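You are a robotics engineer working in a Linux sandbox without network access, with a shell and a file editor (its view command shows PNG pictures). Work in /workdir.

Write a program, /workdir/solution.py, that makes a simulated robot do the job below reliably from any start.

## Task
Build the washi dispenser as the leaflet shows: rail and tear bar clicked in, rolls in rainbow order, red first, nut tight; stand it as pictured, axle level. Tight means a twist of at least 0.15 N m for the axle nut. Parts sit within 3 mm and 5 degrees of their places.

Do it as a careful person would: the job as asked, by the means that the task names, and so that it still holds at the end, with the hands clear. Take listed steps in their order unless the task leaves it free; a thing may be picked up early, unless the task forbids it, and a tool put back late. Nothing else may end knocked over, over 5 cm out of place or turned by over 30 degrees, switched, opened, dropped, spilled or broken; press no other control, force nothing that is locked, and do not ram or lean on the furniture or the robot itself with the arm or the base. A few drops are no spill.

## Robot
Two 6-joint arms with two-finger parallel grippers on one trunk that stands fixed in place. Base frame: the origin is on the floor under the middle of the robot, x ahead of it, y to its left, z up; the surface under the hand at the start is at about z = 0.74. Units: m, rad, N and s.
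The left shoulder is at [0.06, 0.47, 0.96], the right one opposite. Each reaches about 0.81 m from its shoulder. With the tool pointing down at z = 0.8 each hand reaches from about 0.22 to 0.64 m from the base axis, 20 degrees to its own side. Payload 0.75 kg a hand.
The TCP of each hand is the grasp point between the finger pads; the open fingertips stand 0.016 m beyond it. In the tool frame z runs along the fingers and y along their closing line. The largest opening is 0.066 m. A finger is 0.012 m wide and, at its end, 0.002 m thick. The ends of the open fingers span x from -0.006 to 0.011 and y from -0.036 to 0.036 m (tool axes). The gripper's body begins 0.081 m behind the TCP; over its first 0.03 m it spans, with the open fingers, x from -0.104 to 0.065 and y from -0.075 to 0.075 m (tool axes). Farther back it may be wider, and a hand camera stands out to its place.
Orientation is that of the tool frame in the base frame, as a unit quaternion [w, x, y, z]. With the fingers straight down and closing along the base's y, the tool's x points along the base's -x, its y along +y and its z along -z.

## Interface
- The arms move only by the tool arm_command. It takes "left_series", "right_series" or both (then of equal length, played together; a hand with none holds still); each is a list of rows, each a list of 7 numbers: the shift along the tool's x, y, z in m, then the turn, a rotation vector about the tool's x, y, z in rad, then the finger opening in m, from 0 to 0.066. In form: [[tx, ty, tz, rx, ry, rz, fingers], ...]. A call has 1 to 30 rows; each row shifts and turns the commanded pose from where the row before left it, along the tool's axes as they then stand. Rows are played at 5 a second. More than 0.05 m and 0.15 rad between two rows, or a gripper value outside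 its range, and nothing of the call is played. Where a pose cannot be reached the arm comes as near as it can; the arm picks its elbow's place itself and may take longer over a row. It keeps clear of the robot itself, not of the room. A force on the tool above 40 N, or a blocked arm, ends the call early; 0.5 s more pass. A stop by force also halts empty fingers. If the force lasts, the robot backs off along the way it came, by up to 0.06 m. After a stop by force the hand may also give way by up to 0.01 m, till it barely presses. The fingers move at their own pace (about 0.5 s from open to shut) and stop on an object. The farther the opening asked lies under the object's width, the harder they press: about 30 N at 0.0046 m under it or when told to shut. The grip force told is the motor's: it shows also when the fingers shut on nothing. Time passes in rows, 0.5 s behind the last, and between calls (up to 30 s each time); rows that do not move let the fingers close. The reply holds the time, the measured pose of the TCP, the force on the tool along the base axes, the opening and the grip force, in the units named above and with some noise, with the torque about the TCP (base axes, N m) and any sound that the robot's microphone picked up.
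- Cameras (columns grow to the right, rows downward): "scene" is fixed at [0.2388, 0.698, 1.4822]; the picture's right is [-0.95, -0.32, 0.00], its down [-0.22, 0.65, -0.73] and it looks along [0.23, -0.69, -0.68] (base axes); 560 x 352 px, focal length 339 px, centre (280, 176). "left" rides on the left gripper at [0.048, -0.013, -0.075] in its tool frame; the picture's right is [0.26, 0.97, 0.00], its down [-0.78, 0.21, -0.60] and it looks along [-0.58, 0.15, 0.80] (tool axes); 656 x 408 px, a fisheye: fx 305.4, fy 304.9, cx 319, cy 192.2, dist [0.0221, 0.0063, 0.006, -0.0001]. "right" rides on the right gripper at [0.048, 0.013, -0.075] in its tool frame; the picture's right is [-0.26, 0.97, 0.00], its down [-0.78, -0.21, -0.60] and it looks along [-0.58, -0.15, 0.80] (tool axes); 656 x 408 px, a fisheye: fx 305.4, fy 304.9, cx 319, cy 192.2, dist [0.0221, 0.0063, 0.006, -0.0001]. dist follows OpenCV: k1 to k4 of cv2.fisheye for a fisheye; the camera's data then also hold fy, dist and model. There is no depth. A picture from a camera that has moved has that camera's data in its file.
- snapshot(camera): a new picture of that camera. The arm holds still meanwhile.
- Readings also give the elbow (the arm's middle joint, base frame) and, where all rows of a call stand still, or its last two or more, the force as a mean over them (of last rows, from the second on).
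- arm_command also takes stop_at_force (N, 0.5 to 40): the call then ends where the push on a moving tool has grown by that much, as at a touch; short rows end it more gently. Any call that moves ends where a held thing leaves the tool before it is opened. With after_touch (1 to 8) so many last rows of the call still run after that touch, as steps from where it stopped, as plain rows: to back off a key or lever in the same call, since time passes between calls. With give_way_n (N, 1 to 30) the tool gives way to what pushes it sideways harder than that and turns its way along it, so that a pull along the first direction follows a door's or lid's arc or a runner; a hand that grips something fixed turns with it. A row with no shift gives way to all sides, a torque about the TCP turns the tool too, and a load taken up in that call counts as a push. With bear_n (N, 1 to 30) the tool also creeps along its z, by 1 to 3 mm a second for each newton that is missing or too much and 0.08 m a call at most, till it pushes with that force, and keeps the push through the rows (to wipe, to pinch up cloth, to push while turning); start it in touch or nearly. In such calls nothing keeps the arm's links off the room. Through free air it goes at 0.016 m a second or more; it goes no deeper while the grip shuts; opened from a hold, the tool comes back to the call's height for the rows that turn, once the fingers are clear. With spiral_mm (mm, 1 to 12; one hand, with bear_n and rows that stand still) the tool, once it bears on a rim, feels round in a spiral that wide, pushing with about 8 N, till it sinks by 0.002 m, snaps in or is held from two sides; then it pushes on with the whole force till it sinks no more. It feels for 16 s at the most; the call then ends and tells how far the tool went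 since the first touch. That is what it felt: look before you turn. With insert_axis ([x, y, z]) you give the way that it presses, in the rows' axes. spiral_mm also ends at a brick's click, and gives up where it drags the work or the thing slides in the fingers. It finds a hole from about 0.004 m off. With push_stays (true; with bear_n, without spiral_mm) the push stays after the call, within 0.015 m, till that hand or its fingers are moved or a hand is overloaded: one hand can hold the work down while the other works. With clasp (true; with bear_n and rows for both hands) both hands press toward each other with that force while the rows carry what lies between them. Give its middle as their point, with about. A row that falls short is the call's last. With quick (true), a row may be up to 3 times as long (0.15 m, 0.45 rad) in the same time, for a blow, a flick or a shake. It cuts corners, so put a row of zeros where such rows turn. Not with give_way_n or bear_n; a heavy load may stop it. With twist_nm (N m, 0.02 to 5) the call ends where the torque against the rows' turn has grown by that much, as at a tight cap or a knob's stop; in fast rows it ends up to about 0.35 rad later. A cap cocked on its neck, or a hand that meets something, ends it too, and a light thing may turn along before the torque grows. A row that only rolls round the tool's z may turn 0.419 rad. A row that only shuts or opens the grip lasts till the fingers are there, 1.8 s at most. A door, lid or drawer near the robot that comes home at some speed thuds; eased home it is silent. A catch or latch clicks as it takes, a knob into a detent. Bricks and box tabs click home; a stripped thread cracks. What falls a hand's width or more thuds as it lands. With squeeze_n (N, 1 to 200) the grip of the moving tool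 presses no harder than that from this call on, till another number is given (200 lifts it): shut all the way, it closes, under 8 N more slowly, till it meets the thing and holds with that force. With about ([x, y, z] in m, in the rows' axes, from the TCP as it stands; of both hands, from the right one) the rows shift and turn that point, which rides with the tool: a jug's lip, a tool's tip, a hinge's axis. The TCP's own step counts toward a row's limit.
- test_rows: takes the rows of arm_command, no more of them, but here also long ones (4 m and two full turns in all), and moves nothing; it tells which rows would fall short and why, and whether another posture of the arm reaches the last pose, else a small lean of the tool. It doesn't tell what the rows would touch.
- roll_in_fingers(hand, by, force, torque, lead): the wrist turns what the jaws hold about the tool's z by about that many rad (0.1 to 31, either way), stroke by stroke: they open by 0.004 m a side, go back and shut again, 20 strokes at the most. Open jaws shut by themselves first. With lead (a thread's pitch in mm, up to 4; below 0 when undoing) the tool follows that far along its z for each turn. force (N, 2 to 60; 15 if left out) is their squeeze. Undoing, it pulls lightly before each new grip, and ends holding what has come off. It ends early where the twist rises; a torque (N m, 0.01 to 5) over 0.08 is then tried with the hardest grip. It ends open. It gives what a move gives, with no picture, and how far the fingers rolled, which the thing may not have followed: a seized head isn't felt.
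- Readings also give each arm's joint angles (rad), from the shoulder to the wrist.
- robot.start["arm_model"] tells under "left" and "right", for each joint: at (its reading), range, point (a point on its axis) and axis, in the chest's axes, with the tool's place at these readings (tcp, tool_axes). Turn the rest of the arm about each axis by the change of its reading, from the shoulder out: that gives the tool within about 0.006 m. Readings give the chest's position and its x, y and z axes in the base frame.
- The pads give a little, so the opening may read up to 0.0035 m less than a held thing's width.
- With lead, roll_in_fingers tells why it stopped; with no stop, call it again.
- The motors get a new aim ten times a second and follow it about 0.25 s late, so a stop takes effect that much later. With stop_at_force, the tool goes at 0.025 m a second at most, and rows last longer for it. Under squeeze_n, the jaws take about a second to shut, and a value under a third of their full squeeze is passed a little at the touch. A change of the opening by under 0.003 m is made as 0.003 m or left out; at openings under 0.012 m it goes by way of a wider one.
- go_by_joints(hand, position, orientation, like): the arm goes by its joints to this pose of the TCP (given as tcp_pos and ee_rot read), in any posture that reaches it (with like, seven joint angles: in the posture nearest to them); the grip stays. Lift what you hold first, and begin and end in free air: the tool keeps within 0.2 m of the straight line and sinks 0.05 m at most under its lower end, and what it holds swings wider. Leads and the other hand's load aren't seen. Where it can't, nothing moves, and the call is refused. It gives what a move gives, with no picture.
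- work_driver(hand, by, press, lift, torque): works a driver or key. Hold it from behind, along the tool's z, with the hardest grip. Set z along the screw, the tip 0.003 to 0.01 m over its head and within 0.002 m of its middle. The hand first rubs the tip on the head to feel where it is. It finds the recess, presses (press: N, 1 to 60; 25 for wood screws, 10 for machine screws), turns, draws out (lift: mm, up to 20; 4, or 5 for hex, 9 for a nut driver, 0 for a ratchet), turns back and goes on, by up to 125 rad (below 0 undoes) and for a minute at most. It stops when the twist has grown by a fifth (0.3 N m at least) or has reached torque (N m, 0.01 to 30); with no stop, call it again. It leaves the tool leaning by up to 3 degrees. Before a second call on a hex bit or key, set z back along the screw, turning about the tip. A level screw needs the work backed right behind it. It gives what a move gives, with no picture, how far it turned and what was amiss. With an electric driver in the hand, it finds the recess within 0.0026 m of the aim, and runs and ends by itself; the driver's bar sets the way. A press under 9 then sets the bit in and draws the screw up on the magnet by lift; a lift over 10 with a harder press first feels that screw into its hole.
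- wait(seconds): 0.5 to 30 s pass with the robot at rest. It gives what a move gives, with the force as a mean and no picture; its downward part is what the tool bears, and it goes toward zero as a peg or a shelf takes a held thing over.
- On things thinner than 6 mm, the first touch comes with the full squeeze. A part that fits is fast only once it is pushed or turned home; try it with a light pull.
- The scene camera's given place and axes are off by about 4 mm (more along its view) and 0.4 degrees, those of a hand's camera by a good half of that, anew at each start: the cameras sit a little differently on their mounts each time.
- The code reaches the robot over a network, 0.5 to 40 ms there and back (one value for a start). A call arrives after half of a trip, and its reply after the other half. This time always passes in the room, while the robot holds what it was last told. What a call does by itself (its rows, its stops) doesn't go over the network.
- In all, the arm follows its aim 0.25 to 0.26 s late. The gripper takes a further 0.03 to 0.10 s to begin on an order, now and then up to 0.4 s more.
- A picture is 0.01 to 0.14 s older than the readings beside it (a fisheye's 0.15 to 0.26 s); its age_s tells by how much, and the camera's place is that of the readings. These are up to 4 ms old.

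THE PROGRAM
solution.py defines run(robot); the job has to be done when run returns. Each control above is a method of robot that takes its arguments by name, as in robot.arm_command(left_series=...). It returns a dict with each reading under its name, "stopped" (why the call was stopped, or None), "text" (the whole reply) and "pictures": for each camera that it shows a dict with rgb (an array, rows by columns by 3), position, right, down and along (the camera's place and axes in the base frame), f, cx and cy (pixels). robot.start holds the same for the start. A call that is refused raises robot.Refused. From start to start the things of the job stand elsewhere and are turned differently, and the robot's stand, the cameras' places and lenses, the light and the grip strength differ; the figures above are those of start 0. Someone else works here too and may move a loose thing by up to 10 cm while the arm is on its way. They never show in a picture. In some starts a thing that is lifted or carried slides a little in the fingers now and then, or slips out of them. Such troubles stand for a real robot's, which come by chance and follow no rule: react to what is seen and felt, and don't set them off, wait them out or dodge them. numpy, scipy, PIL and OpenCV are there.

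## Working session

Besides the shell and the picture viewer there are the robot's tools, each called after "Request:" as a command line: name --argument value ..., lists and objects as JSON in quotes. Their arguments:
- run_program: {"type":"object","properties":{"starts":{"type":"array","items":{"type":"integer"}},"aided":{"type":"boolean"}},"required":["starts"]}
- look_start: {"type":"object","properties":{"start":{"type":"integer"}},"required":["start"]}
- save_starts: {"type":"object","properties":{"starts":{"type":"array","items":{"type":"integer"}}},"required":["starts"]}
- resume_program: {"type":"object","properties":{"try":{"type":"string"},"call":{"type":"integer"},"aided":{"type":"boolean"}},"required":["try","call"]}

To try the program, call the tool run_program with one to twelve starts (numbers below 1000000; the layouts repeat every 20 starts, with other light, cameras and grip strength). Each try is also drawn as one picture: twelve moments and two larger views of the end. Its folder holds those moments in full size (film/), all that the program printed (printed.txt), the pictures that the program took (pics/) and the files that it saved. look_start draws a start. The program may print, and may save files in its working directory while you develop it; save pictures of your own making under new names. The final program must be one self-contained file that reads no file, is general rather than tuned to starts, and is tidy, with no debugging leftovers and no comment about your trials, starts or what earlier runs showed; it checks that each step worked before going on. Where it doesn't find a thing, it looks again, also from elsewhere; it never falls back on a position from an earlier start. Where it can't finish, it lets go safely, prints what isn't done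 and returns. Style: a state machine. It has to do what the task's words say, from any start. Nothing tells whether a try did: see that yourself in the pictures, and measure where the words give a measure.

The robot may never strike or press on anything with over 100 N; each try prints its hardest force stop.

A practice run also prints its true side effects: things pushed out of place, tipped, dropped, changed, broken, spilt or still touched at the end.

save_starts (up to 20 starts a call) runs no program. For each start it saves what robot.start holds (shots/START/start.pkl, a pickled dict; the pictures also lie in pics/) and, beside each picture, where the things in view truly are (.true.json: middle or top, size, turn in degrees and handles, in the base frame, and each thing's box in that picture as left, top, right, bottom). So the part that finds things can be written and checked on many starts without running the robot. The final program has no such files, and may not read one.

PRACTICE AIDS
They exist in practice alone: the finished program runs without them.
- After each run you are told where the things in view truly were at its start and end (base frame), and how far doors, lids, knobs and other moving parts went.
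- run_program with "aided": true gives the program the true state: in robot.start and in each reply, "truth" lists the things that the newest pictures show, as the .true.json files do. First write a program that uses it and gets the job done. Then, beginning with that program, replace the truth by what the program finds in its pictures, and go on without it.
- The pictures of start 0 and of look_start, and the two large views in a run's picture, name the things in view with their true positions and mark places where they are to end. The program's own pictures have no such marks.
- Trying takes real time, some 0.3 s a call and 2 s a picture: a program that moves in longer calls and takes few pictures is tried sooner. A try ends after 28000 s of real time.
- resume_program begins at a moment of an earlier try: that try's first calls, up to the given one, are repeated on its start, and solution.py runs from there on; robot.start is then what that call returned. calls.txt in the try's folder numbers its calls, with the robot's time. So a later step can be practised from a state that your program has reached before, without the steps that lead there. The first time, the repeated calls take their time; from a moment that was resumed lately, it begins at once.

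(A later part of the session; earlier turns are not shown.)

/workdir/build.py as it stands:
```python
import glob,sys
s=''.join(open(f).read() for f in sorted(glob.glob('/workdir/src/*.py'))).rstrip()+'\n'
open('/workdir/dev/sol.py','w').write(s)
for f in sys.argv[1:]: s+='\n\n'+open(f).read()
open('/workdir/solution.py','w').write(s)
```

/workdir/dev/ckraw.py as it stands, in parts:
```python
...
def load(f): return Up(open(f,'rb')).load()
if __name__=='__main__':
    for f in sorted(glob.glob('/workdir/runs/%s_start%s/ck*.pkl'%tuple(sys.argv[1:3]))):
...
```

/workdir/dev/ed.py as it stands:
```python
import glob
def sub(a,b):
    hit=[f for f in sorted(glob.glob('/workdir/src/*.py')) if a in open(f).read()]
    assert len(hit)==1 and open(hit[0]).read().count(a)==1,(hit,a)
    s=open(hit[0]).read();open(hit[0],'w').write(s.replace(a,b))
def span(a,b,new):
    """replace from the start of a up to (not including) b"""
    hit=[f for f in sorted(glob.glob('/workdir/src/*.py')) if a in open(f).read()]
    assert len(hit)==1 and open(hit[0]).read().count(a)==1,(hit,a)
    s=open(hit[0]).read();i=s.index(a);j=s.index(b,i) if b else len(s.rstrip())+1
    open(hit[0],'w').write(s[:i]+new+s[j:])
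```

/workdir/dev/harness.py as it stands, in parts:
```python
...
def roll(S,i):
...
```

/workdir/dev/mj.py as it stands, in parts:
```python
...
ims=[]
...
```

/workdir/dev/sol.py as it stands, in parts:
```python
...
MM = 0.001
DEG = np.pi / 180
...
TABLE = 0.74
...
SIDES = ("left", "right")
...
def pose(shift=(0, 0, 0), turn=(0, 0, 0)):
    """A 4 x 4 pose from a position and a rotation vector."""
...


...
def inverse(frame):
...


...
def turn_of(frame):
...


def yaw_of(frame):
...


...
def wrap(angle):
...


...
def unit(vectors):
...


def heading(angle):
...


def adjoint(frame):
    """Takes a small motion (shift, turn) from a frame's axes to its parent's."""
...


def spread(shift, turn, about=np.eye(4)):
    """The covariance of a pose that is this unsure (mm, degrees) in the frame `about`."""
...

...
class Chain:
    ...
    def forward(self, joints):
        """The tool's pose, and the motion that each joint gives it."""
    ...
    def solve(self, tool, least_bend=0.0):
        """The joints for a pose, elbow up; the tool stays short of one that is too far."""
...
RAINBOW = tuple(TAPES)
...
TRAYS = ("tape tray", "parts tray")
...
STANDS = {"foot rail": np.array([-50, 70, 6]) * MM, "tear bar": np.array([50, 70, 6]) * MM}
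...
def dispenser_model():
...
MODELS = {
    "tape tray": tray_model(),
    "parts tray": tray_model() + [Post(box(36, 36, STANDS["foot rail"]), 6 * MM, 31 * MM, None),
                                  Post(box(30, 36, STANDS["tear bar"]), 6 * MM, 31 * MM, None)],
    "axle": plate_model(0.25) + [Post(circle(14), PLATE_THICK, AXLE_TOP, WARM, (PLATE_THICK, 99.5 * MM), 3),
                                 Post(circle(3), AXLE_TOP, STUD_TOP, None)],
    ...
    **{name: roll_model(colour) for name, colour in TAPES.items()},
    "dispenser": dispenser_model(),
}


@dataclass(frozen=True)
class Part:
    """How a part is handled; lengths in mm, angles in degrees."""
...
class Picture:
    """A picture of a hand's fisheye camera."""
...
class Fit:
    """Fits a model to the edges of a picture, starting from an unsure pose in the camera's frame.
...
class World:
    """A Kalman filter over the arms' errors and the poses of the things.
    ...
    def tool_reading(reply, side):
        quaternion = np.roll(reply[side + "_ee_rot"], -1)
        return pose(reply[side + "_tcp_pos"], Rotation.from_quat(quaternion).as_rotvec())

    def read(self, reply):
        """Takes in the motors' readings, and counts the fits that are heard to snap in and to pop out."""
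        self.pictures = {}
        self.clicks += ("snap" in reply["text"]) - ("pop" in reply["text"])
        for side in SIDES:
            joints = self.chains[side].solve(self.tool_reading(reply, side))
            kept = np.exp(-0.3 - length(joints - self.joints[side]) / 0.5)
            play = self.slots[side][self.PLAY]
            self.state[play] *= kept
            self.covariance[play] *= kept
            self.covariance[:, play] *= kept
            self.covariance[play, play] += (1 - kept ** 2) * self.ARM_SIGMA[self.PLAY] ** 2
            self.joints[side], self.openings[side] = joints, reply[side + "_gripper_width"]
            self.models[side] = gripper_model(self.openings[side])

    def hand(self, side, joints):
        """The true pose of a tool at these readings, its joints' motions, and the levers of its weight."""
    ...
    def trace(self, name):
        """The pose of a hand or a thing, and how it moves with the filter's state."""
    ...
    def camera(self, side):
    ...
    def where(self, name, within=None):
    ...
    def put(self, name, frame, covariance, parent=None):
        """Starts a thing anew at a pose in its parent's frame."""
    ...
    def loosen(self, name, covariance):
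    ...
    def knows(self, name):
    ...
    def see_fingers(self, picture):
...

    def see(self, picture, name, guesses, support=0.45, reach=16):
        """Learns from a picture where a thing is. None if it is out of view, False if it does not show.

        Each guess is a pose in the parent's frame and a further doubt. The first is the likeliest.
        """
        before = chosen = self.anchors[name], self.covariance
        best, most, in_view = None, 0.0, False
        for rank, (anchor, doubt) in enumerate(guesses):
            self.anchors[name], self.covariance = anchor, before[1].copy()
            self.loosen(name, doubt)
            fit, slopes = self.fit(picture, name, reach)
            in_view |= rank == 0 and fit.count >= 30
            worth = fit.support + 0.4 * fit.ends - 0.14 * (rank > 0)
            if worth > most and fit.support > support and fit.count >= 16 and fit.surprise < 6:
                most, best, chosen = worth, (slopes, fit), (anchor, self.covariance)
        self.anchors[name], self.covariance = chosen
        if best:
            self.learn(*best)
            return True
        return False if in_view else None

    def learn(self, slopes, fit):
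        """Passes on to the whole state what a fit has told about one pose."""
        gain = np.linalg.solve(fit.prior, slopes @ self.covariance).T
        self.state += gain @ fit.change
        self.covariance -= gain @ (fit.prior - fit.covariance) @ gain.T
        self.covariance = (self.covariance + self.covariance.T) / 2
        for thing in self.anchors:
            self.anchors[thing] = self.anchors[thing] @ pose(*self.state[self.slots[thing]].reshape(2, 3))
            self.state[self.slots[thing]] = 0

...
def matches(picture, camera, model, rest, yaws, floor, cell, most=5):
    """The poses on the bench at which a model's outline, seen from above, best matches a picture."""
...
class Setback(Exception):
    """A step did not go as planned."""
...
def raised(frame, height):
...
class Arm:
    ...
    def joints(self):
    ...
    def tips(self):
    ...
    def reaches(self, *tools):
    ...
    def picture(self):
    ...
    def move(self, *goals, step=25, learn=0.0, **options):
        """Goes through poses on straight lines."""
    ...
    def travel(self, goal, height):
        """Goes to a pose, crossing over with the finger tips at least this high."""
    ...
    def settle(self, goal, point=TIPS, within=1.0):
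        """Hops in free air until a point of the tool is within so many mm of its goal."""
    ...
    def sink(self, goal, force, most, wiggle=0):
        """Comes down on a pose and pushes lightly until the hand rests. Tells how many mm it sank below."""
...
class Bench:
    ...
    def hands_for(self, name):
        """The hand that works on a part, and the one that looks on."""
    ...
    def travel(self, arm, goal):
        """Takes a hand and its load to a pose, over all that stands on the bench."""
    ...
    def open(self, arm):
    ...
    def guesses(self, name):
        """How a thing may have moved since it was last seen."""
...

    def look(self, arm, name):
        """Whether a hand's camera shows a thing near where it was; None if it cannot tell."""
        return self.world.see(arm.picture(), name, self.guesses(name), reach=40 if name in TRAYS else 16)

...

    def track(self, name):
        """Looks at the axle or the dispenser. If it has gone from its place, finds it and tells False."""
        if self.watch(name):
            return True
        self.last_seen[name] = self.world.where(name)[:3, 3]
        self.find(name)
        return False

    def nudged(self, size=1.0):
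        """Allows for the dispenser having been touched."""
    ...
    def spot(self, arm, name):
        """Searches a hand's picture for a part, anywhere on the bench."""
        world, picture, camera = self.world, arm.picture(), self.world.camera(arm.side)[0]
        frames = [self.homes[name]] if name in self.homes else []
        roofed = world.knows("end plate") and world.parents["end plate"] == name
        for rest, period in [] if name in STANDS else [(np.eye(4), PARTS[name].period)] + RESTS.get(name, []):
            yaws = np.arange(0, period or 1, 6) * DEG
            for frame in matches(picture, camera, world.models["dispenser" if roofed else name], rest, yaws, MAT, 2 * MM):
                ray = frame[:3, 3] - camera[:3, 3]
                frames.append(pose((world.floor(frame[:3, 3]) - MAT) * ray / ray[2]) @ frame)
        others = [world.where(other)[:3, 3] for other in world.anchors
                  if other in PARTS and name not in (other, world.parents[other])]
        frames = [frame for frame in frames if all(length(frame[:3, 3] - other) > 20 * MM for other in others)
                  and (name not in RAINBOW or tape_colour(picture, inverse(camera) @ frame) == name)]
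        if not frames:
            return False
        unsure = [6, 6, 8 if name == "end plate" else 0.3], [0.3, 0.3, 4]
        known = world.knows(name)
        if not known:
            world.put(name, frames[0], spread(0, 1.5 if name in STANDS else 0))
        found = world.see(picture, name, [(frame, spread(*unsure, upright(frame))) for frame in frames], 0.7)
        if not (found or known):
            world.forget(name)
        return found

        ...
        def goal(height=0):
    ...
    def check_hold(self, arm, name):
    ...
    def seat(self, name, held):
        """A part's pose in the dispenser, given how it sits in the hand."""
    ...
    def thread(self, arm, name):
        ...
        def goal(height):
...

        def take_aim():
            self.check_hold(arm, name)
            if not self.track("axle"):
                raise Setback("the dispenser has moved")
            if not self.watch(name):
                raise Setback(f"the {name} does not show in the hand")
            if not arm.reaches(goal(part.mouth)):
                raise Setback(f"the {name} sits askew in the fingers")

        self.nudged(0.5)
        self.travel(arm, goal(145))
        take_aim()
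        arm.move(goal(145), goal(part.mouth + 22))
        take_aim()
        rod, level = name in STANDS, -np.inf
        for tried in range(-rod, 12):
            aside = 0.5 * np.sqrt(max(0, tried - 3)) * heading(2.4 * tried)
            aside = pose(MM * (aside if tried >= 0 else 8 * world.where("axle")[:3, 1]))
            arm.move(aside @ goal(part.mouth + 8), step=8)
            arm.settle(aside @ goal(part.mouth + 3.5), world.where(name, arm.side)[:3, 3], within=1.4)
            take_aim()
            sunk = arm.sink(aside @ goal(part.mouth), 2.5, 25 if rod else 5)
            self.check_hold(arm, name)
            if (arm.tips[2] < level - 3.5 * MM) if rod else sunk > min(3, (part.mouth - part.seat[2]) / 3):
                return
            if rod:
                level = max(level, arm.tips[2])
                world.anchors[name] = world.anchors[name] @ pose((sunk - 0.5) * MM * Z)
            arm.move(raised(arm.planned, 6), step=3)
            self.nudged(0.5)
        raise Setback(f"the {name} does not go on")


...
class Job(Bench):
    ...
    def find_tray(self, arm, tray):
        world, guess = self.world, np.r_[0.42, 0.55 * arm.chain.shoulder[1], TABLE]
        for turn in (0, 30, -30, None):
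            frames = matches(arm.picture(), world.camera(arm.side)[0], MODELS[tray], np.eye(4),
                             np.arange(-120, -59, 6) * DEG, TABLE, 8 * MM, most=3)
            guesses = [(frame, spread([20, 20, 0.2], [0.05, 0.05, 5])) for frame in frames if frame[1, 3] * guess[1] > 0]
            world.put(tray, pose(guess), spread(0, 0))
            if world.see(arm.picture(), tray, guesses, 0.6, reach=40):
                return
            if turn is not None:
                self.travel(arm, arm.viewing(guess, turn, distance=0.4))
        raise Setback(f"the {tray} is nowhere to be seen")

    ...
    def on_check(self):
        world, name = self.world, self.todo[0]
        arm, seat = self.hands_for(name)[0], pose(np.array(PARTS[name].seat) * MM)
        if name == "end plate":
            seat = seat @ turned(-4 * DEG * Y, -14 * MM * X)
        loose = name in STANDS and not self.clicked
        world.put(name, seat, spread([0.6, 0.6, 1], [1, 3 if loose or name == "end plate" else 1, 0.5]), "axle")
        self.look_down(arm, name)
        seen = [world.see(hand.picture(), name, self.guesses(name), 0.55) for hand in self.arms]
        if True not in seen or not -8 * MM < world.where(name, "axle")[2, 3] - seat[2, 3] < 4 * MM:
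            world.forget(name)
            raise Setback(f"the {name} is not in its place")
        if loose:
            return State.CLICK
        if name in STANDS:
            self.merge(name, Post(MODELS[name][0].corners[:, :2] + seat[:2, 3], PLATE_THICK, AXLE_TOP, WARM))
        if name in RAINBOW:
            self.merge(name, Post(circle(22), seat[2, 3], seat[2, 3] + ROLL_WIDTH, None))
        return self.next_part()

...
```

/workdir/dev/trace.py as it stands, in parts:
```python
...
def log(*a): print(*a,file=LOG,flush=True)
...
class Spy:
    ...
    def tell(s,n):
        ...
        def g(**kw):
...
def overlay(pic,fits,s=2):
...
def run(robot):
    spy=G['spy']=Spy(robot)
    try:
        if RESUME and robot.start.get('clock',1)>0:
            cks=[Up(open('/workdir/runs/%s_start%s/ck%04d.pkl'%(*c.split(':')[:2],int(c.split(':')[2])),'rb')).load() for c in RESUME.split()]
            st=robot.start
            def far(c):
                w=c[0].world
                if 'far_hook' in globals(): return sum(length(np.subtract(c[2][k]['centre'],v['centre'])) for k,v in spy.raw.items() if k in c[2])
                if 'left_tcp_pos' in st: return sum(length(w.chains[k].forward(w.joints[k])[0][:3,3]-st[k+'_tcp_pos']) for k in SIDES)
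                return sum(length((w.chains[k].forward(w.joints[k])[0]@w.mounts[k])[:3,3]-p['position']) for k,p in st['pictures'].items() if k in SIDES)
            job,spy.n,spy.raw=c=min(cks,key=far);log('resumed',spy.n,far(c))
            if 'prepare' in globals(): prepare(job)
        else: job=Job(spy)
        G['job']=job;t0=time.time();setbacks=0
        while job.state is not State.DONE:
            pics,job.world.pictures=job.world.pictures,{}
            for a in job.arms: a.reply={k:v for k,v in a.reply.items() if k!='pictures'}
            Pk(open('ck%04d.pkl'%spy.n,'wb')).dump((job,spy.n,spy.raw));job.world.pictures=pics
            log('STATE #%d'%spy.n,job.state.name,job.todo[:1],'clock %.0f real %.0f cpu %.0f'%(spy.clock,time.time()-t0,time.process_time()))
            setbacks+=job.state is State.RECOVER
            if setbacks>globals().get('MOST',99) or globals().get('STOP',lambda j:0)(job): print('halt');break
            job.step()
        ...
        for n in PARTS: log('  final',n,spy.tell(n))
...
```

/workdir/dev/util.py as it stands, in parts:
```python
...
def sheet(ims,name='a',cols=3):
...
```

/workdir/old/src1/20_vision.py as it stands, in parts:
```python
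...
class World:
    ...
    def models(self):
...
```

View /workdir/view/a.png

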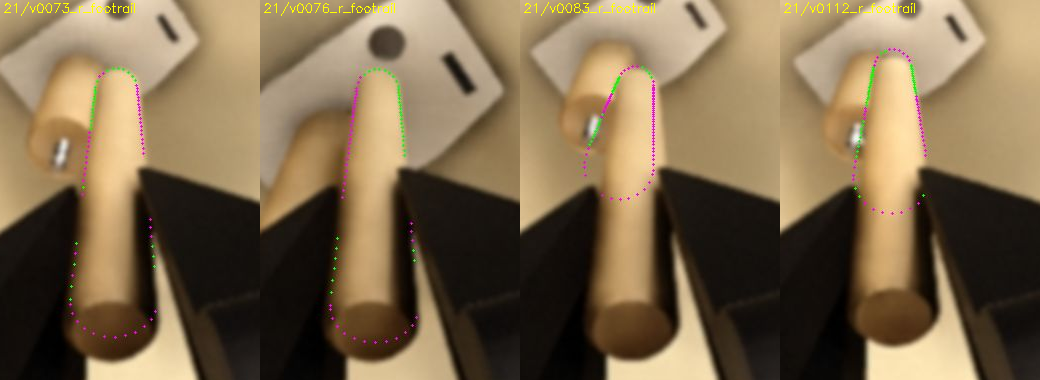

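```bash
cd /workdir; head -5 runs/044_start21/calls.txt | cut -c1-150; cat runs/044_start21/pics/001_left.json | cut -c1-400; echo; cat dev/util.py | head -30; cat > dev/st2.py <<'E'
import glob,re,collections,numpy as np,sys
S=collections.defaultdict(list)
for d in [d for r in sys.argv[1:] for d in glob.glob('/workdir/runs/%s_*'%r)]:
    if d.endswith(('044_start21','044_start27')): continue
    for l in open(d+'/log.txt'):
        if l.startswith('STATE'): st=l.split()[2]
        m=re.match(r'  see \d+ (\w) (.*?) (True|False|None) (\d+)/(.*?)/\S+ g(\d)',l)
        if m:
            n='roll' if m[2] in 'red orange yellow green blue purple'.split() else m[2]
            S[st,n,m[1]].append((m[3],float(m[5]),int(m[6])))
for k,v in sorted(S.items()):
    s=np.array([x[1] for x in v if x[0]!='None'] or [0])
    print(*k,len(v),'F',sum(x[0]=='False' for x in v),'N',sum(x[0]=='None' for x in v),'g>0',sum(x[0]=='True' and x[2]>0 for x in v),np.percentile(s,[0,10,50]).round(2))
E
python3 dev/st2.py 035 044
```

```text
1 0.0 s snapshot
2 0.2 s snapshot
3 2.8 s arm_command
4 2.9 s snapshot
5 6.3 s arm_command
{"position": [0.2302, 0.0709, 1.1384], "right": [-0.2513, 0.9677, 0.022], "down": [0.7827, 0.1897, 0.5929], "along": [0.5695, 0.1662, -0.805], "f": 305.4, "cx": 319.0, "cy": 192.2, "fy": 304.9, "dist": [0.0221, 0.0063, 0.006, -0.0001], "model": "fisheye", "age_s": 0.183}

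import sys,pickle,json,time,glob
sys.path.insert(0,'/workdir/dev')
from sol import *
np.set_printoptions(precision=3,suppress=True,linewidth=200)
NAMES={'dispenser axle':'axle','dispenser parts tray':'parts tray','axle nut':'nut',**{c+' striped washi roll':c for c in RAINBOW}}
def truth(things):
    out={}
    for t in things:
        n=NAMES.get(t['name'],t['name'])
        if n not in MODELS: continue
        T=pose([*t['centre'][:2],t['foot_top_z'][0]],t['yaw']*DEG*Z)
        out[n]=T@pose([.016,.003,0]) if n in('axle','end plate') else T
    return out
def start_truth(s):
    return truth([t for c in('scene','left','right') for t in json.load(open(f'/workdir/shots/{s}/pics/000_{c}.true.json'))['things']])
def overlay(pic,fits,s=2,box=None,text=None):
    im=cv2.resize(np.clip(pic.image,0,255).astype(np.uint8),None,fx=s,fy=s,interpolation=cv2.INTER_CUBIC)
    for f in fits:
        ok=getattr(f,'found',None)
        for i,u in enumerate(f.pixels):
            c=(0,255,0) if ok is not None and len(ok)==len(f.pixels) and ok[i] else (255,0,255)
            cv2.circle(im,(int((u[0]+.5)*s),int((u[1]+.5)*s)),1 if s>1 else 0,c,-1)
    if box: im=np.ascontiguousarray(im[int(box[1]*s):int(box[3]*s),int(box[0]*s):int(box[2]*s)])
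    if text: cv2.putText(im,text,(4,im.shape[0]-8),0,.5,(255,255,255),1)
    return im
def sheet(ims,name='a',cols=3):
    ims=list(ims)
    while len(ims)%cols: ims.append(ims[0]*0)
    cv2.imwrite(f'/workdir/view/{name}.png',np.vstack([np.hstack(ims[i:i+cols]) for i in range(0,len(ims),cols)])[...,::-1])
def plot(series,name='a',w=1100,h=150,cols=1):
CHECK axle l 229 F 0 N 0 g>0 0 [0.56 0.69 0.77]
CHECK axle r 229 F 0 N 0 g>0 0 [0.62 0.75 0.83]
CHECK end plate l 22 F 0 N 0 g>0 0 [0.74 0.82 0.89]
CHECK end plate r 22 F 0 N 0 g>0 0 [0.71 0.81 0.87]
CHECK foot rail l 31 F 19 N 0 g>0 2 [0.35 0.44 0.54]
CHECK foot rail r 31 F 0 N 0 g>0 2 [0.55 0.71 0.75]
CHECK nut l 22 F 0 N 0 g>0 1 [0.56 0.66 0.75]
CHECK nut r 22 F 0 N 0 g>0 0 [0.82 0.82 0.89]
CHECK roll l 132 F 0 N 1 g>0 0 [0.79 0.87 0.9 ]
CHECK roll r 132 F 0 N 0 g>0 0 [0.63 0.89 0.9 ]
CHECK tear bar l 22 F 0 N 0 g>0 0 [0.85 0.88 0.92]
CHECK tear bar r 22 F 0 N 0 g>0 0 [0.56 0.68 0.79]
FETCH axle l 22 F 0 N 0 g>0 0 [0.68 0.73 0.78]
FETCH axle r 22 F 0 N 0 g>0 0 [0.88 0.9  0.91]
FETCH end plate r 66 F 0 N 0 g>0 0 [0.96 0.97 0.97]
FETCH foot rail r 66 F 0 N 0 g>0 0 [0.46 0.54 0.61]
FETCH nut r 72 F 1 N 0 g>0 0 [0.2  0.76 0.85]
FETCH roll l 396 F 0 N 0 g>0 0 [0.93 0.95 0.95]
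FETCH tear bar r 66 F 0 N 0 g>0 3 [0.66 0.78 0.87]
FIT axle l 752 F 0 N 1 g>0 6 [0.45 0.61 0.77]
FIT axle r 752 F 0 N 73 g>0 2 [0.66 0.76 0.85]
FIT end plate l 68 F 0 N 0 g>0 0 [0.51 0.66 0.79]
FIT end plate r 68 F 0 N 0 g>0 0 [0.7  0.76 0.83]
FIT foot rail l 104 F 9 N 0 g>0 32 [0.39 0.46 0.55]
FIT foot rail r 104 F 1 N 0 g>0 6 [0.44 0.59 0.74]
FIT nut l 74 F 0 N 0 g>0 15 [0.49 0.6  0.68]
FIT nut r 74 F 0 N 0 g>0 11 [0.46 0.51 0.6 ]
FIT roll l 397 F 0 N 0 g>0 0 [0.84 0.93 0.95]
FIT roll r 397 F 0 N 0 g>0 20 [0.65 0.78 0.84]
FIT tear bar l 109 F 0 N 0 g>0 2 [0.82 0.86 0.92]
FIT tear bar r 109 F 0 N 0 g>0 2 [0.73 0.83 0.9 ]
HOLD axle l 18 F 0 N 0 g>0 0 [0.67 0.73 0.76]
HOLD axle r 18 F 0 N 0 g>0 0 [0.92 0.94 0.94]
HOLD end plate r 8 F 0 N 0 g>0 0 [0.72 0.73 0.78]
INSPECT dispenser l 22 F 0 N 0 g>0 1 [0.56 0.57 0.64]
INSPECT dispenser r 22 F 0 N 0 g>0 4 [0.67 0.76 0.87]
LAY_DOWN dispenser l 22 F 0 N 0 g>0 0 [0.6  0.63 0.78]
LAY_DOWN dispenser r 22 F 0 N 0 g>0 0 [0.52 0.63 0.68]
MAKE_ROOM dispenser l 21 F 0 N 0 g>0 0 [0.75 0.76 0.85]
MAKE_ROOM dispenser r 105 F 0 N 0 g>0 0 [0.6  0.65 0.78]
PLACE_BASE axle l 21 F 0 N 0 g>0 3 [0.84 0.86 0.89]
PLACE_BASE axle r 105 F 2 N 0 g>0 0 [0.16 0.8  0.92]
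RECLICK dispenser l 15 F 0 N 0 g>0 1 [0.65 0.7  0.81]
RECLICK dispenser r 35 F 0 N 0 g>0 0 [0.58 0.65 0.82]
RUN_DOWN end plate r 130 F 0 N 0 g>0 4 [0.57 0.67 0.75]
RUN_DOWN nut r 130 F 0 N 0 g>0 3 [0.53 0.65 0.73]
SURVEY axle r 25 F 3 N 0 g>0 1 [0.37 0.67 0.96]
SURVEY end plate r 22 F 0 N 0 g>0 0 [0.86 0.94 0.97]
SURVEY foot rail l 10 F 4 N 5 g>0 0 [0.44 0.44 0.47]
SURVEY foot rail r 35 F 10 N 4 g>0 0 [0.59 0.63 0.74]
SURVEY nut l 6 F 0 N 3 g>0 0 [0.77 0.77 0.77]
SURVEY nut r 33 F 6 N 8 g>0 1 [0.45 0.53 0.89]
SURVEY parts tray r 161 F 0 N 0 g>0 0 [0.89 0.92 0.94]
SURVEY roll l 136 F 1 N 4 g>0 0 [0.37 0.89 0.94]
SURVEY roll r 7 F 6 N 0 g>0 0 [0.1  0.23 0.69]
SURVEY tape tray l 161 F 0 N 0 g>0 0 [0.8  0.89 0.93]
SURVEY tear bar r 22 F 0 N 0 g>0 0 [0.83 0.85 0.92]
TIGHTEN axle l 29 F 1 N 0 g>0 4 [0.28 0.64 0.77]
TIGHTEN axle r 30 F 1 N 0 g>0 1 [0.12 0.87 0.94]
TIGHTEN end plate r 236 F 1 N 0 g>0 1 [0.22 0.67 0.75]
TIGHTEN nut r 236 F 1 N 0 g>0 13 [0.15 0.66 0.73]
```

```bash
cd /workdir; for s in 20 23 26 30; do grep -E "r foot rail" runs/044_start$s/log.txt | grep True | sed -n '2p;4p' | awk -v s=$s '{printf "%d:v%04d_r_foot ", s, $2}'; done > /tmp/p; cat /tmp/p; python3 dev/mj.py 044 4 1.8 250,20,410,240 $(cat /tmp/p)
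```

```text
20:v0147_r_foot 20:v0156_r_foot 23:v0061_r_foot 23:v0068_r_foot 26:v0073_r_foot 26:v0082_r_foot 30:v0059_r_foot 30:v0066_r_foot 
```

View /workdir/view/a.png

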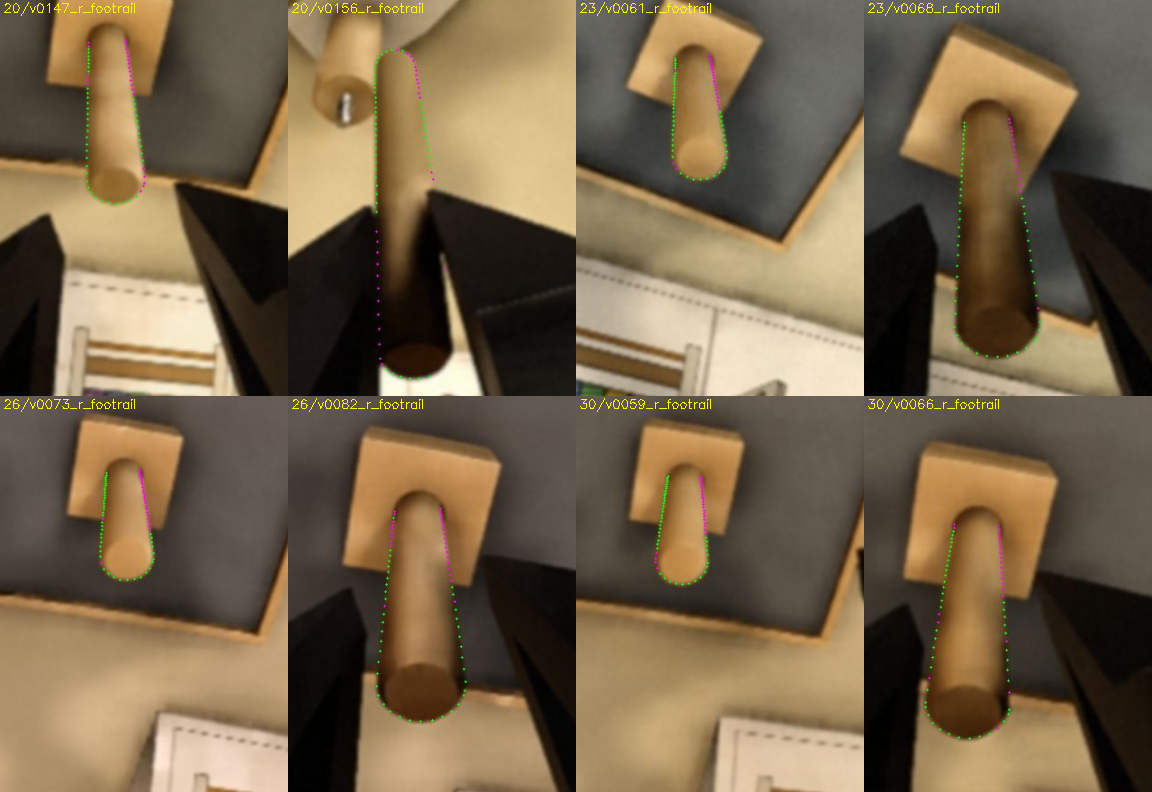

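```bash
cd /workdir; for s in 20 22 28 31; do awk '/STATE.*FIT \[.nut/{f=1} /STATE.*CHECK \[.nut/{f=0} f' runs/044_start$s/log.txt | grep -E " nut |sink" | tr -s ' ' | cut -c1-90; echo; done; grep -hE "r (red|orange|yellow|green|blue|purple) True.* g[1-5] l" -B1 runs/044_start2[2-6]/log.txt | tr -s ' ' | cut -c1-90 | head -12
```

```text
 see 564 l nut True 30/0.59/0.6 g0 r [ 5.1 -0.3 17.3][ 30.4 -173.2 -1.1] 
 see 564 r nut True 56/0.77/1.4 g0 r [ 4.6 -0.7 17.6][ 30.2 -173. -3. ] 
 see 567 l nut True 31/0.63/2.1 g5 r [ 4.7 -0.5 17.4][ 30.6 -175. -0.3] 
 see 567 r nut True 55/0.78/1.2 g0 r [ 4.5 -0.7 17.7][ 30.3 -173.4 -1.7] 
 see 573 l nut True 31/0.66/1.1 g0 r [ 4.6 -0.6 17.4][ 30.2 -173.5 -1.3] 
 see 573 r nut True 56/0.73/0.8 g0 r [ 4.5 -0.7 17.8][ 30.1 -173.2 -1.8] 
 sink 576 r [-0.5 1.6 -0.1] 3 [6.2, 6.8, 8.1]
 see 583 l nut True 33/0.49/0.4 g0 r [ 4.5 -0.7 17.7][ 30.1 -173.4 -2. ] 
 see 583 r nut True 56/0.75/1.0 g0 r [ 4.4 -0.7 17.8][ 29.8 -172.3 -2.2] 
 sink 586 r [ 0.8 1.4 -0.1] 3 [7.2, 8.1, 8.4]
 see 595 l nut True 33/0.62/0.9 g0 r [ 4.6 -0.6 17.6][ 29.8 -172.5 -1.8] 
 see 595 r nut True 56/0.77/0.7 g0 r [ 4.5 -0.7 17.8][ 29.6 -171.9 -2. ] 
 sink 599 r [ 0.7 0.2 -5. ] 4 [0.7, -1.8, 4.9]

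 see 426 l nut True 27/0.68/1.1 g0 r [ 5.3 -0.4 18. ][-115.8 137.6 0.3] 
 see 426 r nut True 56/0.55/1.2 g0 r [ 5.1 -0.7 18.2][ 115.3 -137.1 -2.6] 
 see 429 l nut True 33/0.65/0.8 g0 r [ 5.1 -0.6 18.1][ 115.2 -137. -1.1] 
 see 429 r nut True 56/0.53/1.0 g0 r [ 5.2 -0.6 18.1][ 114.7 -136.3 -3. ] 
 see 436 l nut True 34/0.63/0.2 g0 r [ 5.2 -0.6 18.1][ 114.8 -136.4 -2.9] 
 see 436 r nut True 56/0.60/0.8 g0 r [ 5.1 -0.7 18.3][ 114.6 -135.9 -4.1] 
 sink 439 r [-0.7 1.2 0.2] 3 [0.4, 0.1, 6.2]
 see 444 l nut True 34/0.61/1.0 g0 r [ 5.3 -0.6 18. ][ 114.8 -136. -3.7] 
 see 444 r nut True 56/0.60/0.6 g0 r [ 5.1 -0.7 18.2][ 115.4 -136.2 -3.6] 
 sink 447 r [-0.8 0. -4.6] 3 [-0.9, -1.9, 5.5]

 see 450 l nut True 33/0.73/2.1 g0 r [ 3.9 -0.8 15.7][-96.7 150.5 -2.5] 
 see 450 r nut True 57/0.61/1.1 g2 r [ 3.4 -0.8 18.1][ 96.1 -149.5 -2.1] 
 see 453 l nut True 37/0.76/2.0 g0 r [ 3.6 -0.7 17.5][ 96.5 -150. -0.7] 
 see 453 r nut True 57/0.54/0.7 g0 r [ 3.5 -0.7 17.8][ 96.3 -149.8 -1.2] 
 see 459 l nut True 39/0.65/0.8 g0 r [ 3.6 -0.6 17.7][ 96.4 -149.9 -0.3] 
 see 459 r nut True 57/0.72/1.1 g0 r [ 3.3 -0.7 17.9][ 96.8 -150.5 -1.7] 
 sink 462 r [-1.3 0.1 0.4] 3 [-3.0, -6.3, 4.2]
 see 467 l nut True 39/0.77/0.8 g0 r [ 3.4 -0.7 17.8][ 97. -150.6 -1.2] 
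 see 467 r nut True 57/0.67/0.7 g0 r [ 3.3 -0.8 18. ][ 97.1 -150.7 -1.9] 
 sink 470 r [-0.4 0.8 0.3] 3 [1.5, 1.9, 7.1]
 see 475 l nut True 37/0.71/1.0 g0 r [ 3.4 -0.7 17.8][ 97.2 -150.8 -1.2] 
 see 475 r nut True 57/0.74/0.6 g0 r [ 3.3 -0.8 17.9][ 97.2 -150.7 -2. ] 
 sink 478 r [-1.5 0.5 -4.4] 3 [-1.2, -2.9, 4.6]

 see 433 l nut True 33/0.70/1.2 g0 r [ 5. -0.4 17.3][ 30.6 -174.1 0.5] 
 see 433 r nut True 58/0.52/1.1 g0 r [ 4.8 -0.8 17.8][ 30.5 -173.7 0.4] 
 see 436 l nut True 35/0.74/0.8 g0 r [ 4.9 -0.7 17.6][ 30.6 -173.7 1.1] 
 see 436 r nut True 57/0.48/0.6 g0 r [ 4.8 -0.7 17.8][ 30.6 -173.6 0.6] 
 see 442 l nut True 35/0.74/1.9 g0 r [ 4.9 -0.8 17.3][ 30.7 -174. 0.7] 
 see 442 r nut True 57/0.49/0.8 g0 r [ 4.8 -0.7 17.6][ 30.6 -173.8 0.3] 
 sink 445 r [-1.7 0.7 0.1] 3 [-2.1, -4.1, 3.4]
 see 451 l nut True 35/0.74/0.9 g0 r [ 4.9 -0.7 17.5][ 30.8 -174.3 0.5] 
 see 451 r nut True 57/0.51/0.7 g0 r [ 4.7 -0.8 17.8][ 30.7 -174.2 0.1] 
 sink 456 r [ 0. -0.1 -5. ] 5 [-0.2, -2.6, 4.9]

 see 269 l yellow True 69/0.95/0.5 g0 l [ 4.6 -0.8 19.7][ -20.5 -150.9 4.5] 
 see 269 r yellow True 17/0.81/2.6 g2 l [ 4.3 -0.7 17.8][ -20.6 -153.2 5.3] 
--
 see 350 l blue True 69/0.95/0.7 g0 l [ 6. -0.7 19. ][ -0. -152. 0.1] 
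 see 350 r blue True 16/0.80/1.4 g2 l [ 7.4 -0.6 20. ][ 0.1 -156. 0.6] 
--
 see 384 l purple True 69/0.95/0.4 g0 l [ 6.2 -0.7 19.5][ 0.1 -152. -0.1] 
 see 384 r purple True 16/0.80/1.4 g2 l [ 7.3 -0.7 20.5][ 0.2 -153.9 0.5] 
```

```bash
cd /workdir/dev; cat > e5.py <<'E'
from ed import *
span('    def see(self, picture, name, guesses','    def learn(self','''    def see(self, picture, name, guesses, support=0.0):
        """Learns from a picture where a thing is. None if it is out of view, False if it does not show.

        Each guess is a pose in the parent's frame and a further doubt. The first is the likeliest:
        another one has to fit clearly better.
        """
        before = chosen = self.anchors[name], self.covariance
        best, most, in_view = None, 0.0, False
        for rank, (anchor, doubt) in enumerate(guesses):
            self.anchors[name], self.covariance = anchor, before[1].copy()
            self.loosen(name, doubt)
            fit, slopes = self.fit(picture, name, 16 if rank else 60)
            in_view |= rank == 0 and fit.count >= 30
            worth = fit.support + 0.4 * fit.ends - 0.14 * (rank > 0)
            shows = fit.support > max(support, SUPPORT[name] + 0.1 * (rank > 0))
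            if worth > most and fit.count >= 16 and fit.surprise < 6 and (shows or not rank):
                most = worth
                if shows:
                    best, chosen = (slopes, fit), (anchor, self.covariance)
        self.anchors[name], self.covariance = chosen
        if best:
            self.learn(*best)
            return True
        return False if in_view else None

''')
sub('''    "dispenser": dispenser_model(),
}
''','''    "dispenser": dispenser_model(),
}

# The share of its outline that a thing must show. Wood and brass lose much of theirs before wood.
SUPPORT = {**dict.fromkeys(MODELS, 0.45), **dict.fromkeys(RAINBOW, 0.55), "foot rail": 0.35, "nut": 0.4}
''')
span('    def look(self, arm, name):','    def track(self','''    def look(self, arm, name, moved=True):
        """Whether a hand's camera shows a thing near where it was; None if it cannot tell."""
        return self.world.see(arm.picture(), name, self.guesses(name)[:None if moved else 1])

    def watch(self, name):
        """Looks at a thing with both cameras. False if it should show and does not."""
        own, other = self.hands_for(name)
        first = self.look(own, name)
        seen = first, self.look(other, name, moved=not (first and self.load(own) == name))
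        return True in seen or False not in seen

''')
sub('for frame in frames], 0.7)','for frame in frames],\n                          0.45 if name in STANDS else 0.7)')
sub('guesses, 0.6, reach=40)','guesses, 0.6)')
sub('self.guesses(name), 0.55) for hand','self.guesses(name), SUPPORT[name] + 0.1) for hand')
span('        def take_aim():','        raise Setback(f"the {name} does not go on")','''        def take_aim():
            self.check_hold(arm, name)
            if not self.track("axle"):
                raise Setback("the dispenser has moved")
            seen = self.watch(name)
            if not arm.reaches(goal(part.mouth)):
                raise Setback(f"the {name} sits askew in the fingers")
            return seen

        self.nudged(0.5)
        self.travel(arm, goal(145))
        seen = take_aim()
        arm.move(goal(145), goal(part.mouth + 22))
        if not (take_aim() or seen):
            raise Setback(f"the {name} does not show in the hand")
        rod, level = name in STANDS, 0.0
        for tried in range(13):
            aside = 0.5 * np.sqrt(max(0, tried - rod - 3)) * heading(2.4 * tried)
            aside = pose(MM * (8 * world.where("axle")[:3, 1] if rod and not level else aside))
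            arm.move(aside @ goal(part.mouth + 8), step=8)
            arm.settle(aside @ goal(part.mouth + 3.5), world.where(name, arm.side)[:3, 3], within=1.4)
            take_aim()
            sunk = arm.sink(aside @ goal(part.mouth), 2.5, 16 if rod else 5)
            self.check_hold(arm, name)
            if 3.5 < (level - arm.tips[2]) / MM < 12 if rod else sunk > min(3, (part.mouth - part.seat[2]) / 3):
                return
            if rod:
                level = max(level, arm.tips[2] * (sunk < 16))
                world.anchors[name] = world.anchors[name] @ pose((sunk - 0.5) * MM * Z)
            arm.move(raised(arm.planned, 6), step=3)
            self.nudged(0.5)
''')
E
python3 e5.py; cd ..; python3 build.py; cat > dev/rp.py <<'E'
# offline replay of looks: rp.py run start ck upto [names]
from util import *
import re,sol
class Up(pickle.Unpickler):
    def persistent_load(s,k): return None if k=='robot' else eval(k)
def load(run,start,ck):
    d='/workdir/runs/%s_start%s/'%(run,start);job=Up(open(d+'ck%04d.pkl'%ck,'rb')).load()[0]
    ns=[int(l.split()[0]) for l in open(d+'calls.txt') if 'snapshot' in l];fs=sorted(f for f in glob.glob(d+'pics/*.png') if '000_' not in f)
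    return d,job,dict(zip(ns,fs))
def pic(f):
    j=json.load(open(f[:-3]+'json'));j['rgb']=cv2.imread(f)[...,::-1];side='left' if 'left' in f else 'right'
    M=np.eye(4);M[:3]=np.transpose([j[k] for k in('right','down','along','position')]);return Picture(side,j),pose(M[:3,3],turn_of(M))
def setup(w,ps):
    o={'text':''}
    for k in SIDES:
        T=next((M@inverse(w.mounts[k]) for p,M in ps if p.side==k),w.chains[k].forward(w.joints[k])[0])
        o.update({k+'_tcp_pos':T[:3,3],k+'_ee_rot':np.roll(Rotation.from_matrix(T[:3,:3]).as_quat(),1),k+'_gripper_width':w.openings[k]})
    w.read(o);w.pictures={p.side:p for p,M in ps}
F=[];of,ol,os_=World.fit,World.learn,World.see;Q={}
def f(s,*a): r=of(s,*a);F.append(r[0]);return r
def l(s,sl,fit): Q['l']=fit;ol(s,sl,fit)
def se(s,p,name,*a,**k):
    F.clear();Q['l']=None;r=os_(s,p,name,*a,**k);b=Q['l'] or max(F,key=lambda f:f.support)
    Q.setdefault('out',[]).append((p.side[0],name,r,b.support,F.index(b),s.anchors[name][:3,3]/MM,b,p));return r
World.fit,World.learn,World.see=f,l,se
def replay(run,start,ck,upto,names):
    d,job,P=load(run,start,ck);w=job.world;ns=[n for n in P if ck<n<=upto];Q['out']=[]
    for n in ns:
        if n-1 in ns: continue
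        setup(w,[pic(P[k]) for k in(n,n+1) if k in ns])
        for name in names: job.watch(name)
    return Q['out']
if __name__=='__main__':
    np.set_printoptions(precision=1)
    for o in replay(sys.argv[1],sys.argv[2],int(sys.argv[3]),int(sys.argv[4]),sys.argv[5:]): print(*o[:3],'%.2f g%d'%o[3:5],o[5])
E
cd dev; python3 rp.py 044 21 70 116 axle "foot rail" | grep rail; python3 rp.py 044 27 82 100 axle "foot rail"
```

```text
r foot rail True 0.49 g0 [ 1.2 -0.6 91.9]
l foot rail True 0.40 g0 [ 1.4 -0.7 91.9]
r foot rail True 0.59 g0 [ 1.  -0.6 91.9]
l foot rail False 0.26 g0 [ 1.  -0.6 91.9]
r foot rail True 0.35 g0 [ 1.2 -0.9 92.1]
l foot rail True 0.42 g0 [ 1.1 -1.9 91.2]
r foot rail True 0.38 g0 [ 2.4 -1.3 91.6]
l foot rail True 0.39 g0 [ 3.2 -1.8 91.6]
r foot rail True 0.49 g0 [ 4.2 -1.1 92.2]
l foot rail True 0.38 g0 [ 4.6 -1.  92.4]
r foot rail True 0.48 g0 [ 4.4 -1.1 92.5]
l foot rail False 0.35 g0 [ 4.4 -1.1 92.5]
r foot rail True 0.49 g0 [ 4.5 -1.1 92.7]
l foot rail True 0.40 g0 [ 5.  -1.3 92.8]
r foot rail True 0.71 g2 [ 3.7 -1.1 96.9]
l foot rail False 0.12 g0 [ 3.7 -1.1 96.9]
r axle True 0.95 g0 [329.3 -30.7 740. ]
l axle False 0.20 g1 [329.3 -30.7 740. ]
r foot rail True 0.52 g0 [ 1.1 -0.8 92.6]
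l foot rail False 0.05 g0 [ 1.1 -0.8 92.6]
r axle True 0.97 g0 [329.3 -31.2 740. ]
l axle False 0.15 g0 [329.3 -31.2 740. ]
r foot rail True 0.81 g0 [ 0.9 -0.7 92.4]
l foot rail True 0.45 g0 [ 1.1 -0.7 92.5]
r axle True 0.97 g0 [329.  -31.1 740. ]
l axle False 0.15 g1 [329.  -31.1 740. ]
r foot rail True 0.85 g0 [ 1.  -0.7 92.4]
l foot rail False 0.32 g0 [ 1.  -0.7 92.4]
```

```bash
cd /workdir/dev; cat > d3.py <<'E'
from rp import *
d,job,P=load('044','27',70);w=job.world;setup(w,[pic(P[69]),pic(P[70])])
p=w.pictures['left'];fit,sl=w.fit(p,'axle',60);print(fit.support,fit.count,np.sqrt(np.diag(fit.prior))/[MM,MM,MM,DEG,DEG,DEG],np.sqrt(np.linalg.eigvalsh(fit.prior[:2,:2]))/MM,np.sqrt(np.max(np.sum(fit.slopes@fit.prior*fit.slopes,axis=1))))
fr=matches(p,w.camera('left')[0],w.models['axle'],np.eye(4),np.arange(0,360,6)*DEG,TABLE,2*MM)
for f in fr[:3]:
    e=inverse(w.where('axle'))@f;c=np.r_[e[:3,3],turn_of(e)];print(f[:3,3],yaw_of(f)/DEG,np.sqrt(c[:2]@np.linalg.solve(fit.prior[:2,:2],c[:2])))
for k in SIDES: print(w.state[w.slots[k]][:12]/DEG,np.sqrt(np.diag(w.covariance))[w.slots[k]][:12]/DEG,sep='\n')
f0=Fit(p,w.models['axle'],fit.start,spread(.01,.01),fit.solids,3)
sheet([overlay(p,[fit,f0],1)],cols=1)
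E
python3 d3.py
```

```text
0.178743961352657 203 [1.786 3.994 1.095 0.189 0.19  0.525] [1.741 4.014] 3.1237605756180393
[ 0.298 -0.026  0.74 ] -54.00000000000002 11.897567017181021
[ 0.35  -0.296  0.74 ] -90.00000000000001 144.95653198290242
[ 0.272 -0.212  0.74 ] -90.00000000000001 86.45107104726569
[-0.754  0.159 -0.067  1.46   1.97  -2.846  0.    -0.302  0.004  0.038  0.025  0.   ]
[0.389 0.265 0.288 0.103 0.154 0.256 0.    0.557 0.754 1.709 1.471 0.   ]
[-1.635  0.168 -0.388  1.111 -3.592 -3.819  0.    -0.281 -0.26   0.32  -0.227  0.   ]
[0.175 0.251 0.281 0.08  0.143 0.209 0.    0.356 0.736 1.705 1.467 0.   ]
```

View /workdir/view/a.png

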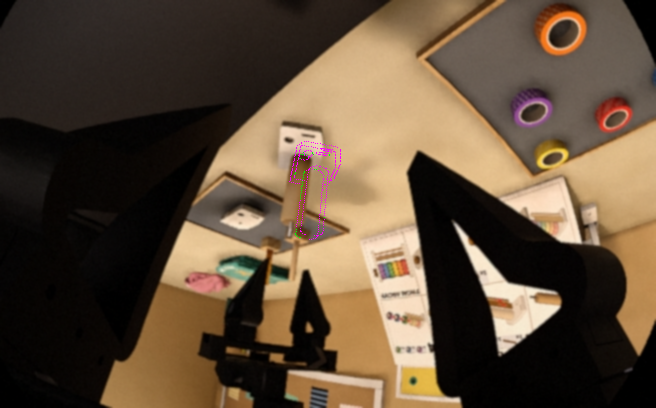

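```bash
cd /workdir/dev; cat > d4.py <<'E'
from rp import *
import copy,os
np.set_printoptions(precision=1)
def calib(run,st,doubt):
    d,job,P=load(run,st,0);w=job.world;L=open(d+'log.txt').read().split('STATE')[1];T={}
    for m in re.finditer(r'see (\d+) (\w) (\w+ tray|axle) True.*\] \[(.*?)\] yaw (\S+)',L):
        n,name=int(m[1]),m[3];F_=pose([*map(float,m[4].split(',')),.74],float(m[5])*DEG*Z);T[name]=F_@pose([.016,.003,0]) if name=='axle' else F_
        if name=='axle': T['n']=n;continue
        setup(w,[pic(P[n])]);arm=job.left if m[2]=='l' else job.right;T[m[2]]=n
        if not w.knows(name):
            w.see_fingers(arm.picture())
            fr=[f for f in matches(arm.picture(),w.camera(arm.side)[0],MODELS[name],np.eye(4),np.arange(-120,-59,6)*DEG,TABLE,8*MM,most=3) if f[1,3]*F_[1,3]>0]
            w.put(name,fr[0],spread(0,0));assert w.see(arm.picture(),name,[(f,spread([doubt,doubt,.2],[.05,.05,doubt/4])) for f in fr],.6)
        else: job.look(arm,name)
    return job,P,T
def err(w,name,T,side):
    e=w.where(name)[:2,3]-T[name][:2,3];u=unit(T[name][:2,3]-w.chains[side].shoulder[:2]);f,sl=w.trace(name);C=adjoint(pose(-f[:3,3]))@sl;C=(C@w.covariance@C.T)[:2,:2];v=np.array([-u[1],u[0]])
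    return np.array([e@u/MM,e@v/MM,wrap(yaw_of(f)-yaw_of(T[name]))/DEG,np.sqrt(u@C@u)/MM,np.sqrt(v@C@v)/MM])
if __name__=='__main__':
  for st in (27,20,22,23,25,29):
    for doubt in(20,100):
        job,P,T=calib('044',st,doubt);w=job.world
        print(st,doubt,err(w,'tape tray',T,'left'),err(w,'parts tray',T,'right'),*[w.state[w.slots[k]][:3]/DEG for k in SIDES])
E
python3 d4.py
```

```text
27 20 [-7.4 -2.1 -0.1  0.8  5.2] [ 14.1 -15.1  -1.2   0.9   4.6] [-0.6  0.1 -0. ] [-1.5  0.3 -0.4]
27 100 [-7.4 -0.6  0.1  0.8  5.4] [ 14.3 -13.5  -1.    0.9   4.7] [-0.3  0.1 -0. ] [-1.3  0.3 -0.4]
20 20 [ 1.6 10.9  1.   0.9  6.5] [-2.   2.2  0.2  1.   7.4] [-0.3 -0.2  0.2] [ 0.1 -0.  -0.2]
20 100 [ 1.5 14.5  1.4  1.   7. ] [-2.   2.   0.2  1.   8. ] [ 0.1 -0.2  0.1] [ 0.1 -0.  -0.1]
22 20 [11.6  3.5 -0.1  0.9  5. ] [-0.3  4.9  1.   1.   6.4] [-0.6 -0.  -0.3] [-0.3 -0.3  0.2]
22 100 [11.6  4.2 -0.   0.9  5.1] [-0.3  6.5  1.2  1.   6.7] [-0.5 -0.  -0.3] [-0.1 -0.3  0.2]
23 20 [-5.4  2.1  0.8  0.9  6.2] [1.4 0.2 0.6 1.  6.8] [-0.5  0.1 -0.3] [-0.1  0.  -0.2]
23 100 [-5.4  5.9  1.3  0.9  6.8] [1.4 1.  0.7 1.  7.3] [ 0.   0.1 -0.3] [ 0.   0.  -0.2]
25 20 [-3.4 -2.9 -0.4  1.   7. ] [-0.5 10.9  0.8  1.   5.6] [-0.1 -0.4  0.4] [-0.4 -0.5  0.2]
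25 100 [-3.4 -0.8 -0.1  1.   7.7] [-0.6 14.4  1.3  1.   5.9] [ 0.2 -0.4  0.4] [ 0.  -0.5  0.2]
29 20 [-3.9 -4.2  0.2  0.8  5.6] [ 2.5 -7.5  0.1  1.   6.6] [ 0.3 -0.4  0.3] [ 0.2 -0.1  0.1]
29 100 [-3.9 -5.5 -0.   0.8  6. ] [ 2.5 -7.9 -0.   1.   7. ] [ 0.1 -0.4  0.3] [ 0.1 -0.1  0.1]
```

```bash
cd /workdir/dev; cat > d5.py <<'E'
from d4 import *
for st in range(20,32):
    job,P,T=calib('044',st,100);w=job.world;j0=load('044',st,0)[1].world.joints;o=[]
    for k,t in zip(SIDES,TRAYS):
        D=T[t]@inverse(w.where(t));w.state[w.slots[k][w.PLAY]]=0
        tr=D@w.hand(k,j0[k])[0];rd=w.chains[k].forward(j0[k])[0]
        o+=['j456',w.state[w.slots[k]][3:6]/DEG,'rad %.1f'%err(w,t,T,k)[0],'tcp',(tr-rd)[:3,3]/MM,'|']
    print(st,*o)
E
python3 d5.py; python3 -c "
import pickle,numpy as np
for s in (0,2,7):
    S=pickle.load(open(f'/workdir/shots/{s}/start.pkl','rb'));print(S['chest position'],[S['arm_model'][k]['point'][1] for k in('left','right')])"
```

```text
20 j456 [ 3.3 -1.   0.2] rad 1.5 tcp [ 1.3 -2.5  0.3] | j456 [0.2 0.8 1.8] rad -2.0 tcp [ 0.7 -0.9  0.5] |
21 j456 [4.7 1.5 2.5] rad -8.0 tcp [5.6 2.7 0.2] | j456 [ 1.3 -1.1 -1.5] rad 2.4 tcp [-1.3  2.8  1.1] |
22 j456 [ 1.1 -3.5 -4. ] rad 11.6 tcp [-2.  -8.5  1.6] | j456 [ 2.6 -0.  -1. ] rad -0.3 tcp [-0.5  0.6  1. ] |
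23 j456 [ 2.8  1.7 -0.9] rad -5.4 tcp [3.7 3.4 1.5] | j456 [ 0.6 -0.3  0.7] rad 1.4 tcp [0.2 1.9 0.8] |
24 j456 [ 2.9 -4.6 -2.8] rad 13.8 tcp [ -7.1 -12.7   1.1] | j456 [-0.8 -0.3 -2.9] rad -0.4 tcp [ 1.8  2.4 -0.3] |
25 j456 [ 0.   0.4 -2.6] rad -3.4 tcp [3.1 1.5 0.7] | j456 [ 4.1  0.3 -0.1] rad -0.6 tcp [-3.9 -1.8  2.7] |
26 j456 [ 2.3  2.2 -3. ] rad -7.8 tcp [3.9 6.5 0.3] | j456 [-0.8 -0.7  2.3] rad 1.3 tcp [-1.1  2.7  0.5] |
27 j456 [ 1.4  2.  -2.8] rad -7.4 tcp [4.6 4.3 0.7] | j456 [ 1.1 -3.7 -3.8] rad 14.3 tcp [-8.1 10.9  2.7] |
28 j456 [-0.5  1.3 -0.8] rad -5.0 tcp [ 1.6  2.9 -0.1] | j456 [ 2.6 -1.  -1.9] rad 2.4 tcp [-1.3  3.5  1.6] |
29 j456 [-1.9  1.  -0.3] rad -3.9 tcp [-1.5  1.9  0.8] | j456 [-1.9 -1.5  1.5] rad 2.5 tcp [ 0.6  5.8 -0.4] |
30 j456 [ 2.9  1.  -0.5] rad -5.0 tcp [3.4 1.9 1. ] | j456 [ 3.2 -0.5 -1.9] rad 3.5 tcp [-2.9  3.5  3. ] |
31 j456 [ 1.6 -1.2 -1. ] rad 1.8 tcp [ 1.4 -2.7  0.4] | j456 [ 3.9  3.1 -0.6] rad -7.3 tcp [ 1.2 -8.6  2.9] |
[0.0, -0.0, 0.9599] [[0.06, 0.47, 0.0], [0.06, -0.47, 0.0]]
[0.0, 0.0001, 0.96] [[0.06, 0.47, 0.0], [0.06, -0.47, 0.0]]
[0.0001, -0.0001, 0.96] [[0.06, 0.47, 0.0], [0.06, -0.47, 0.0]]
```

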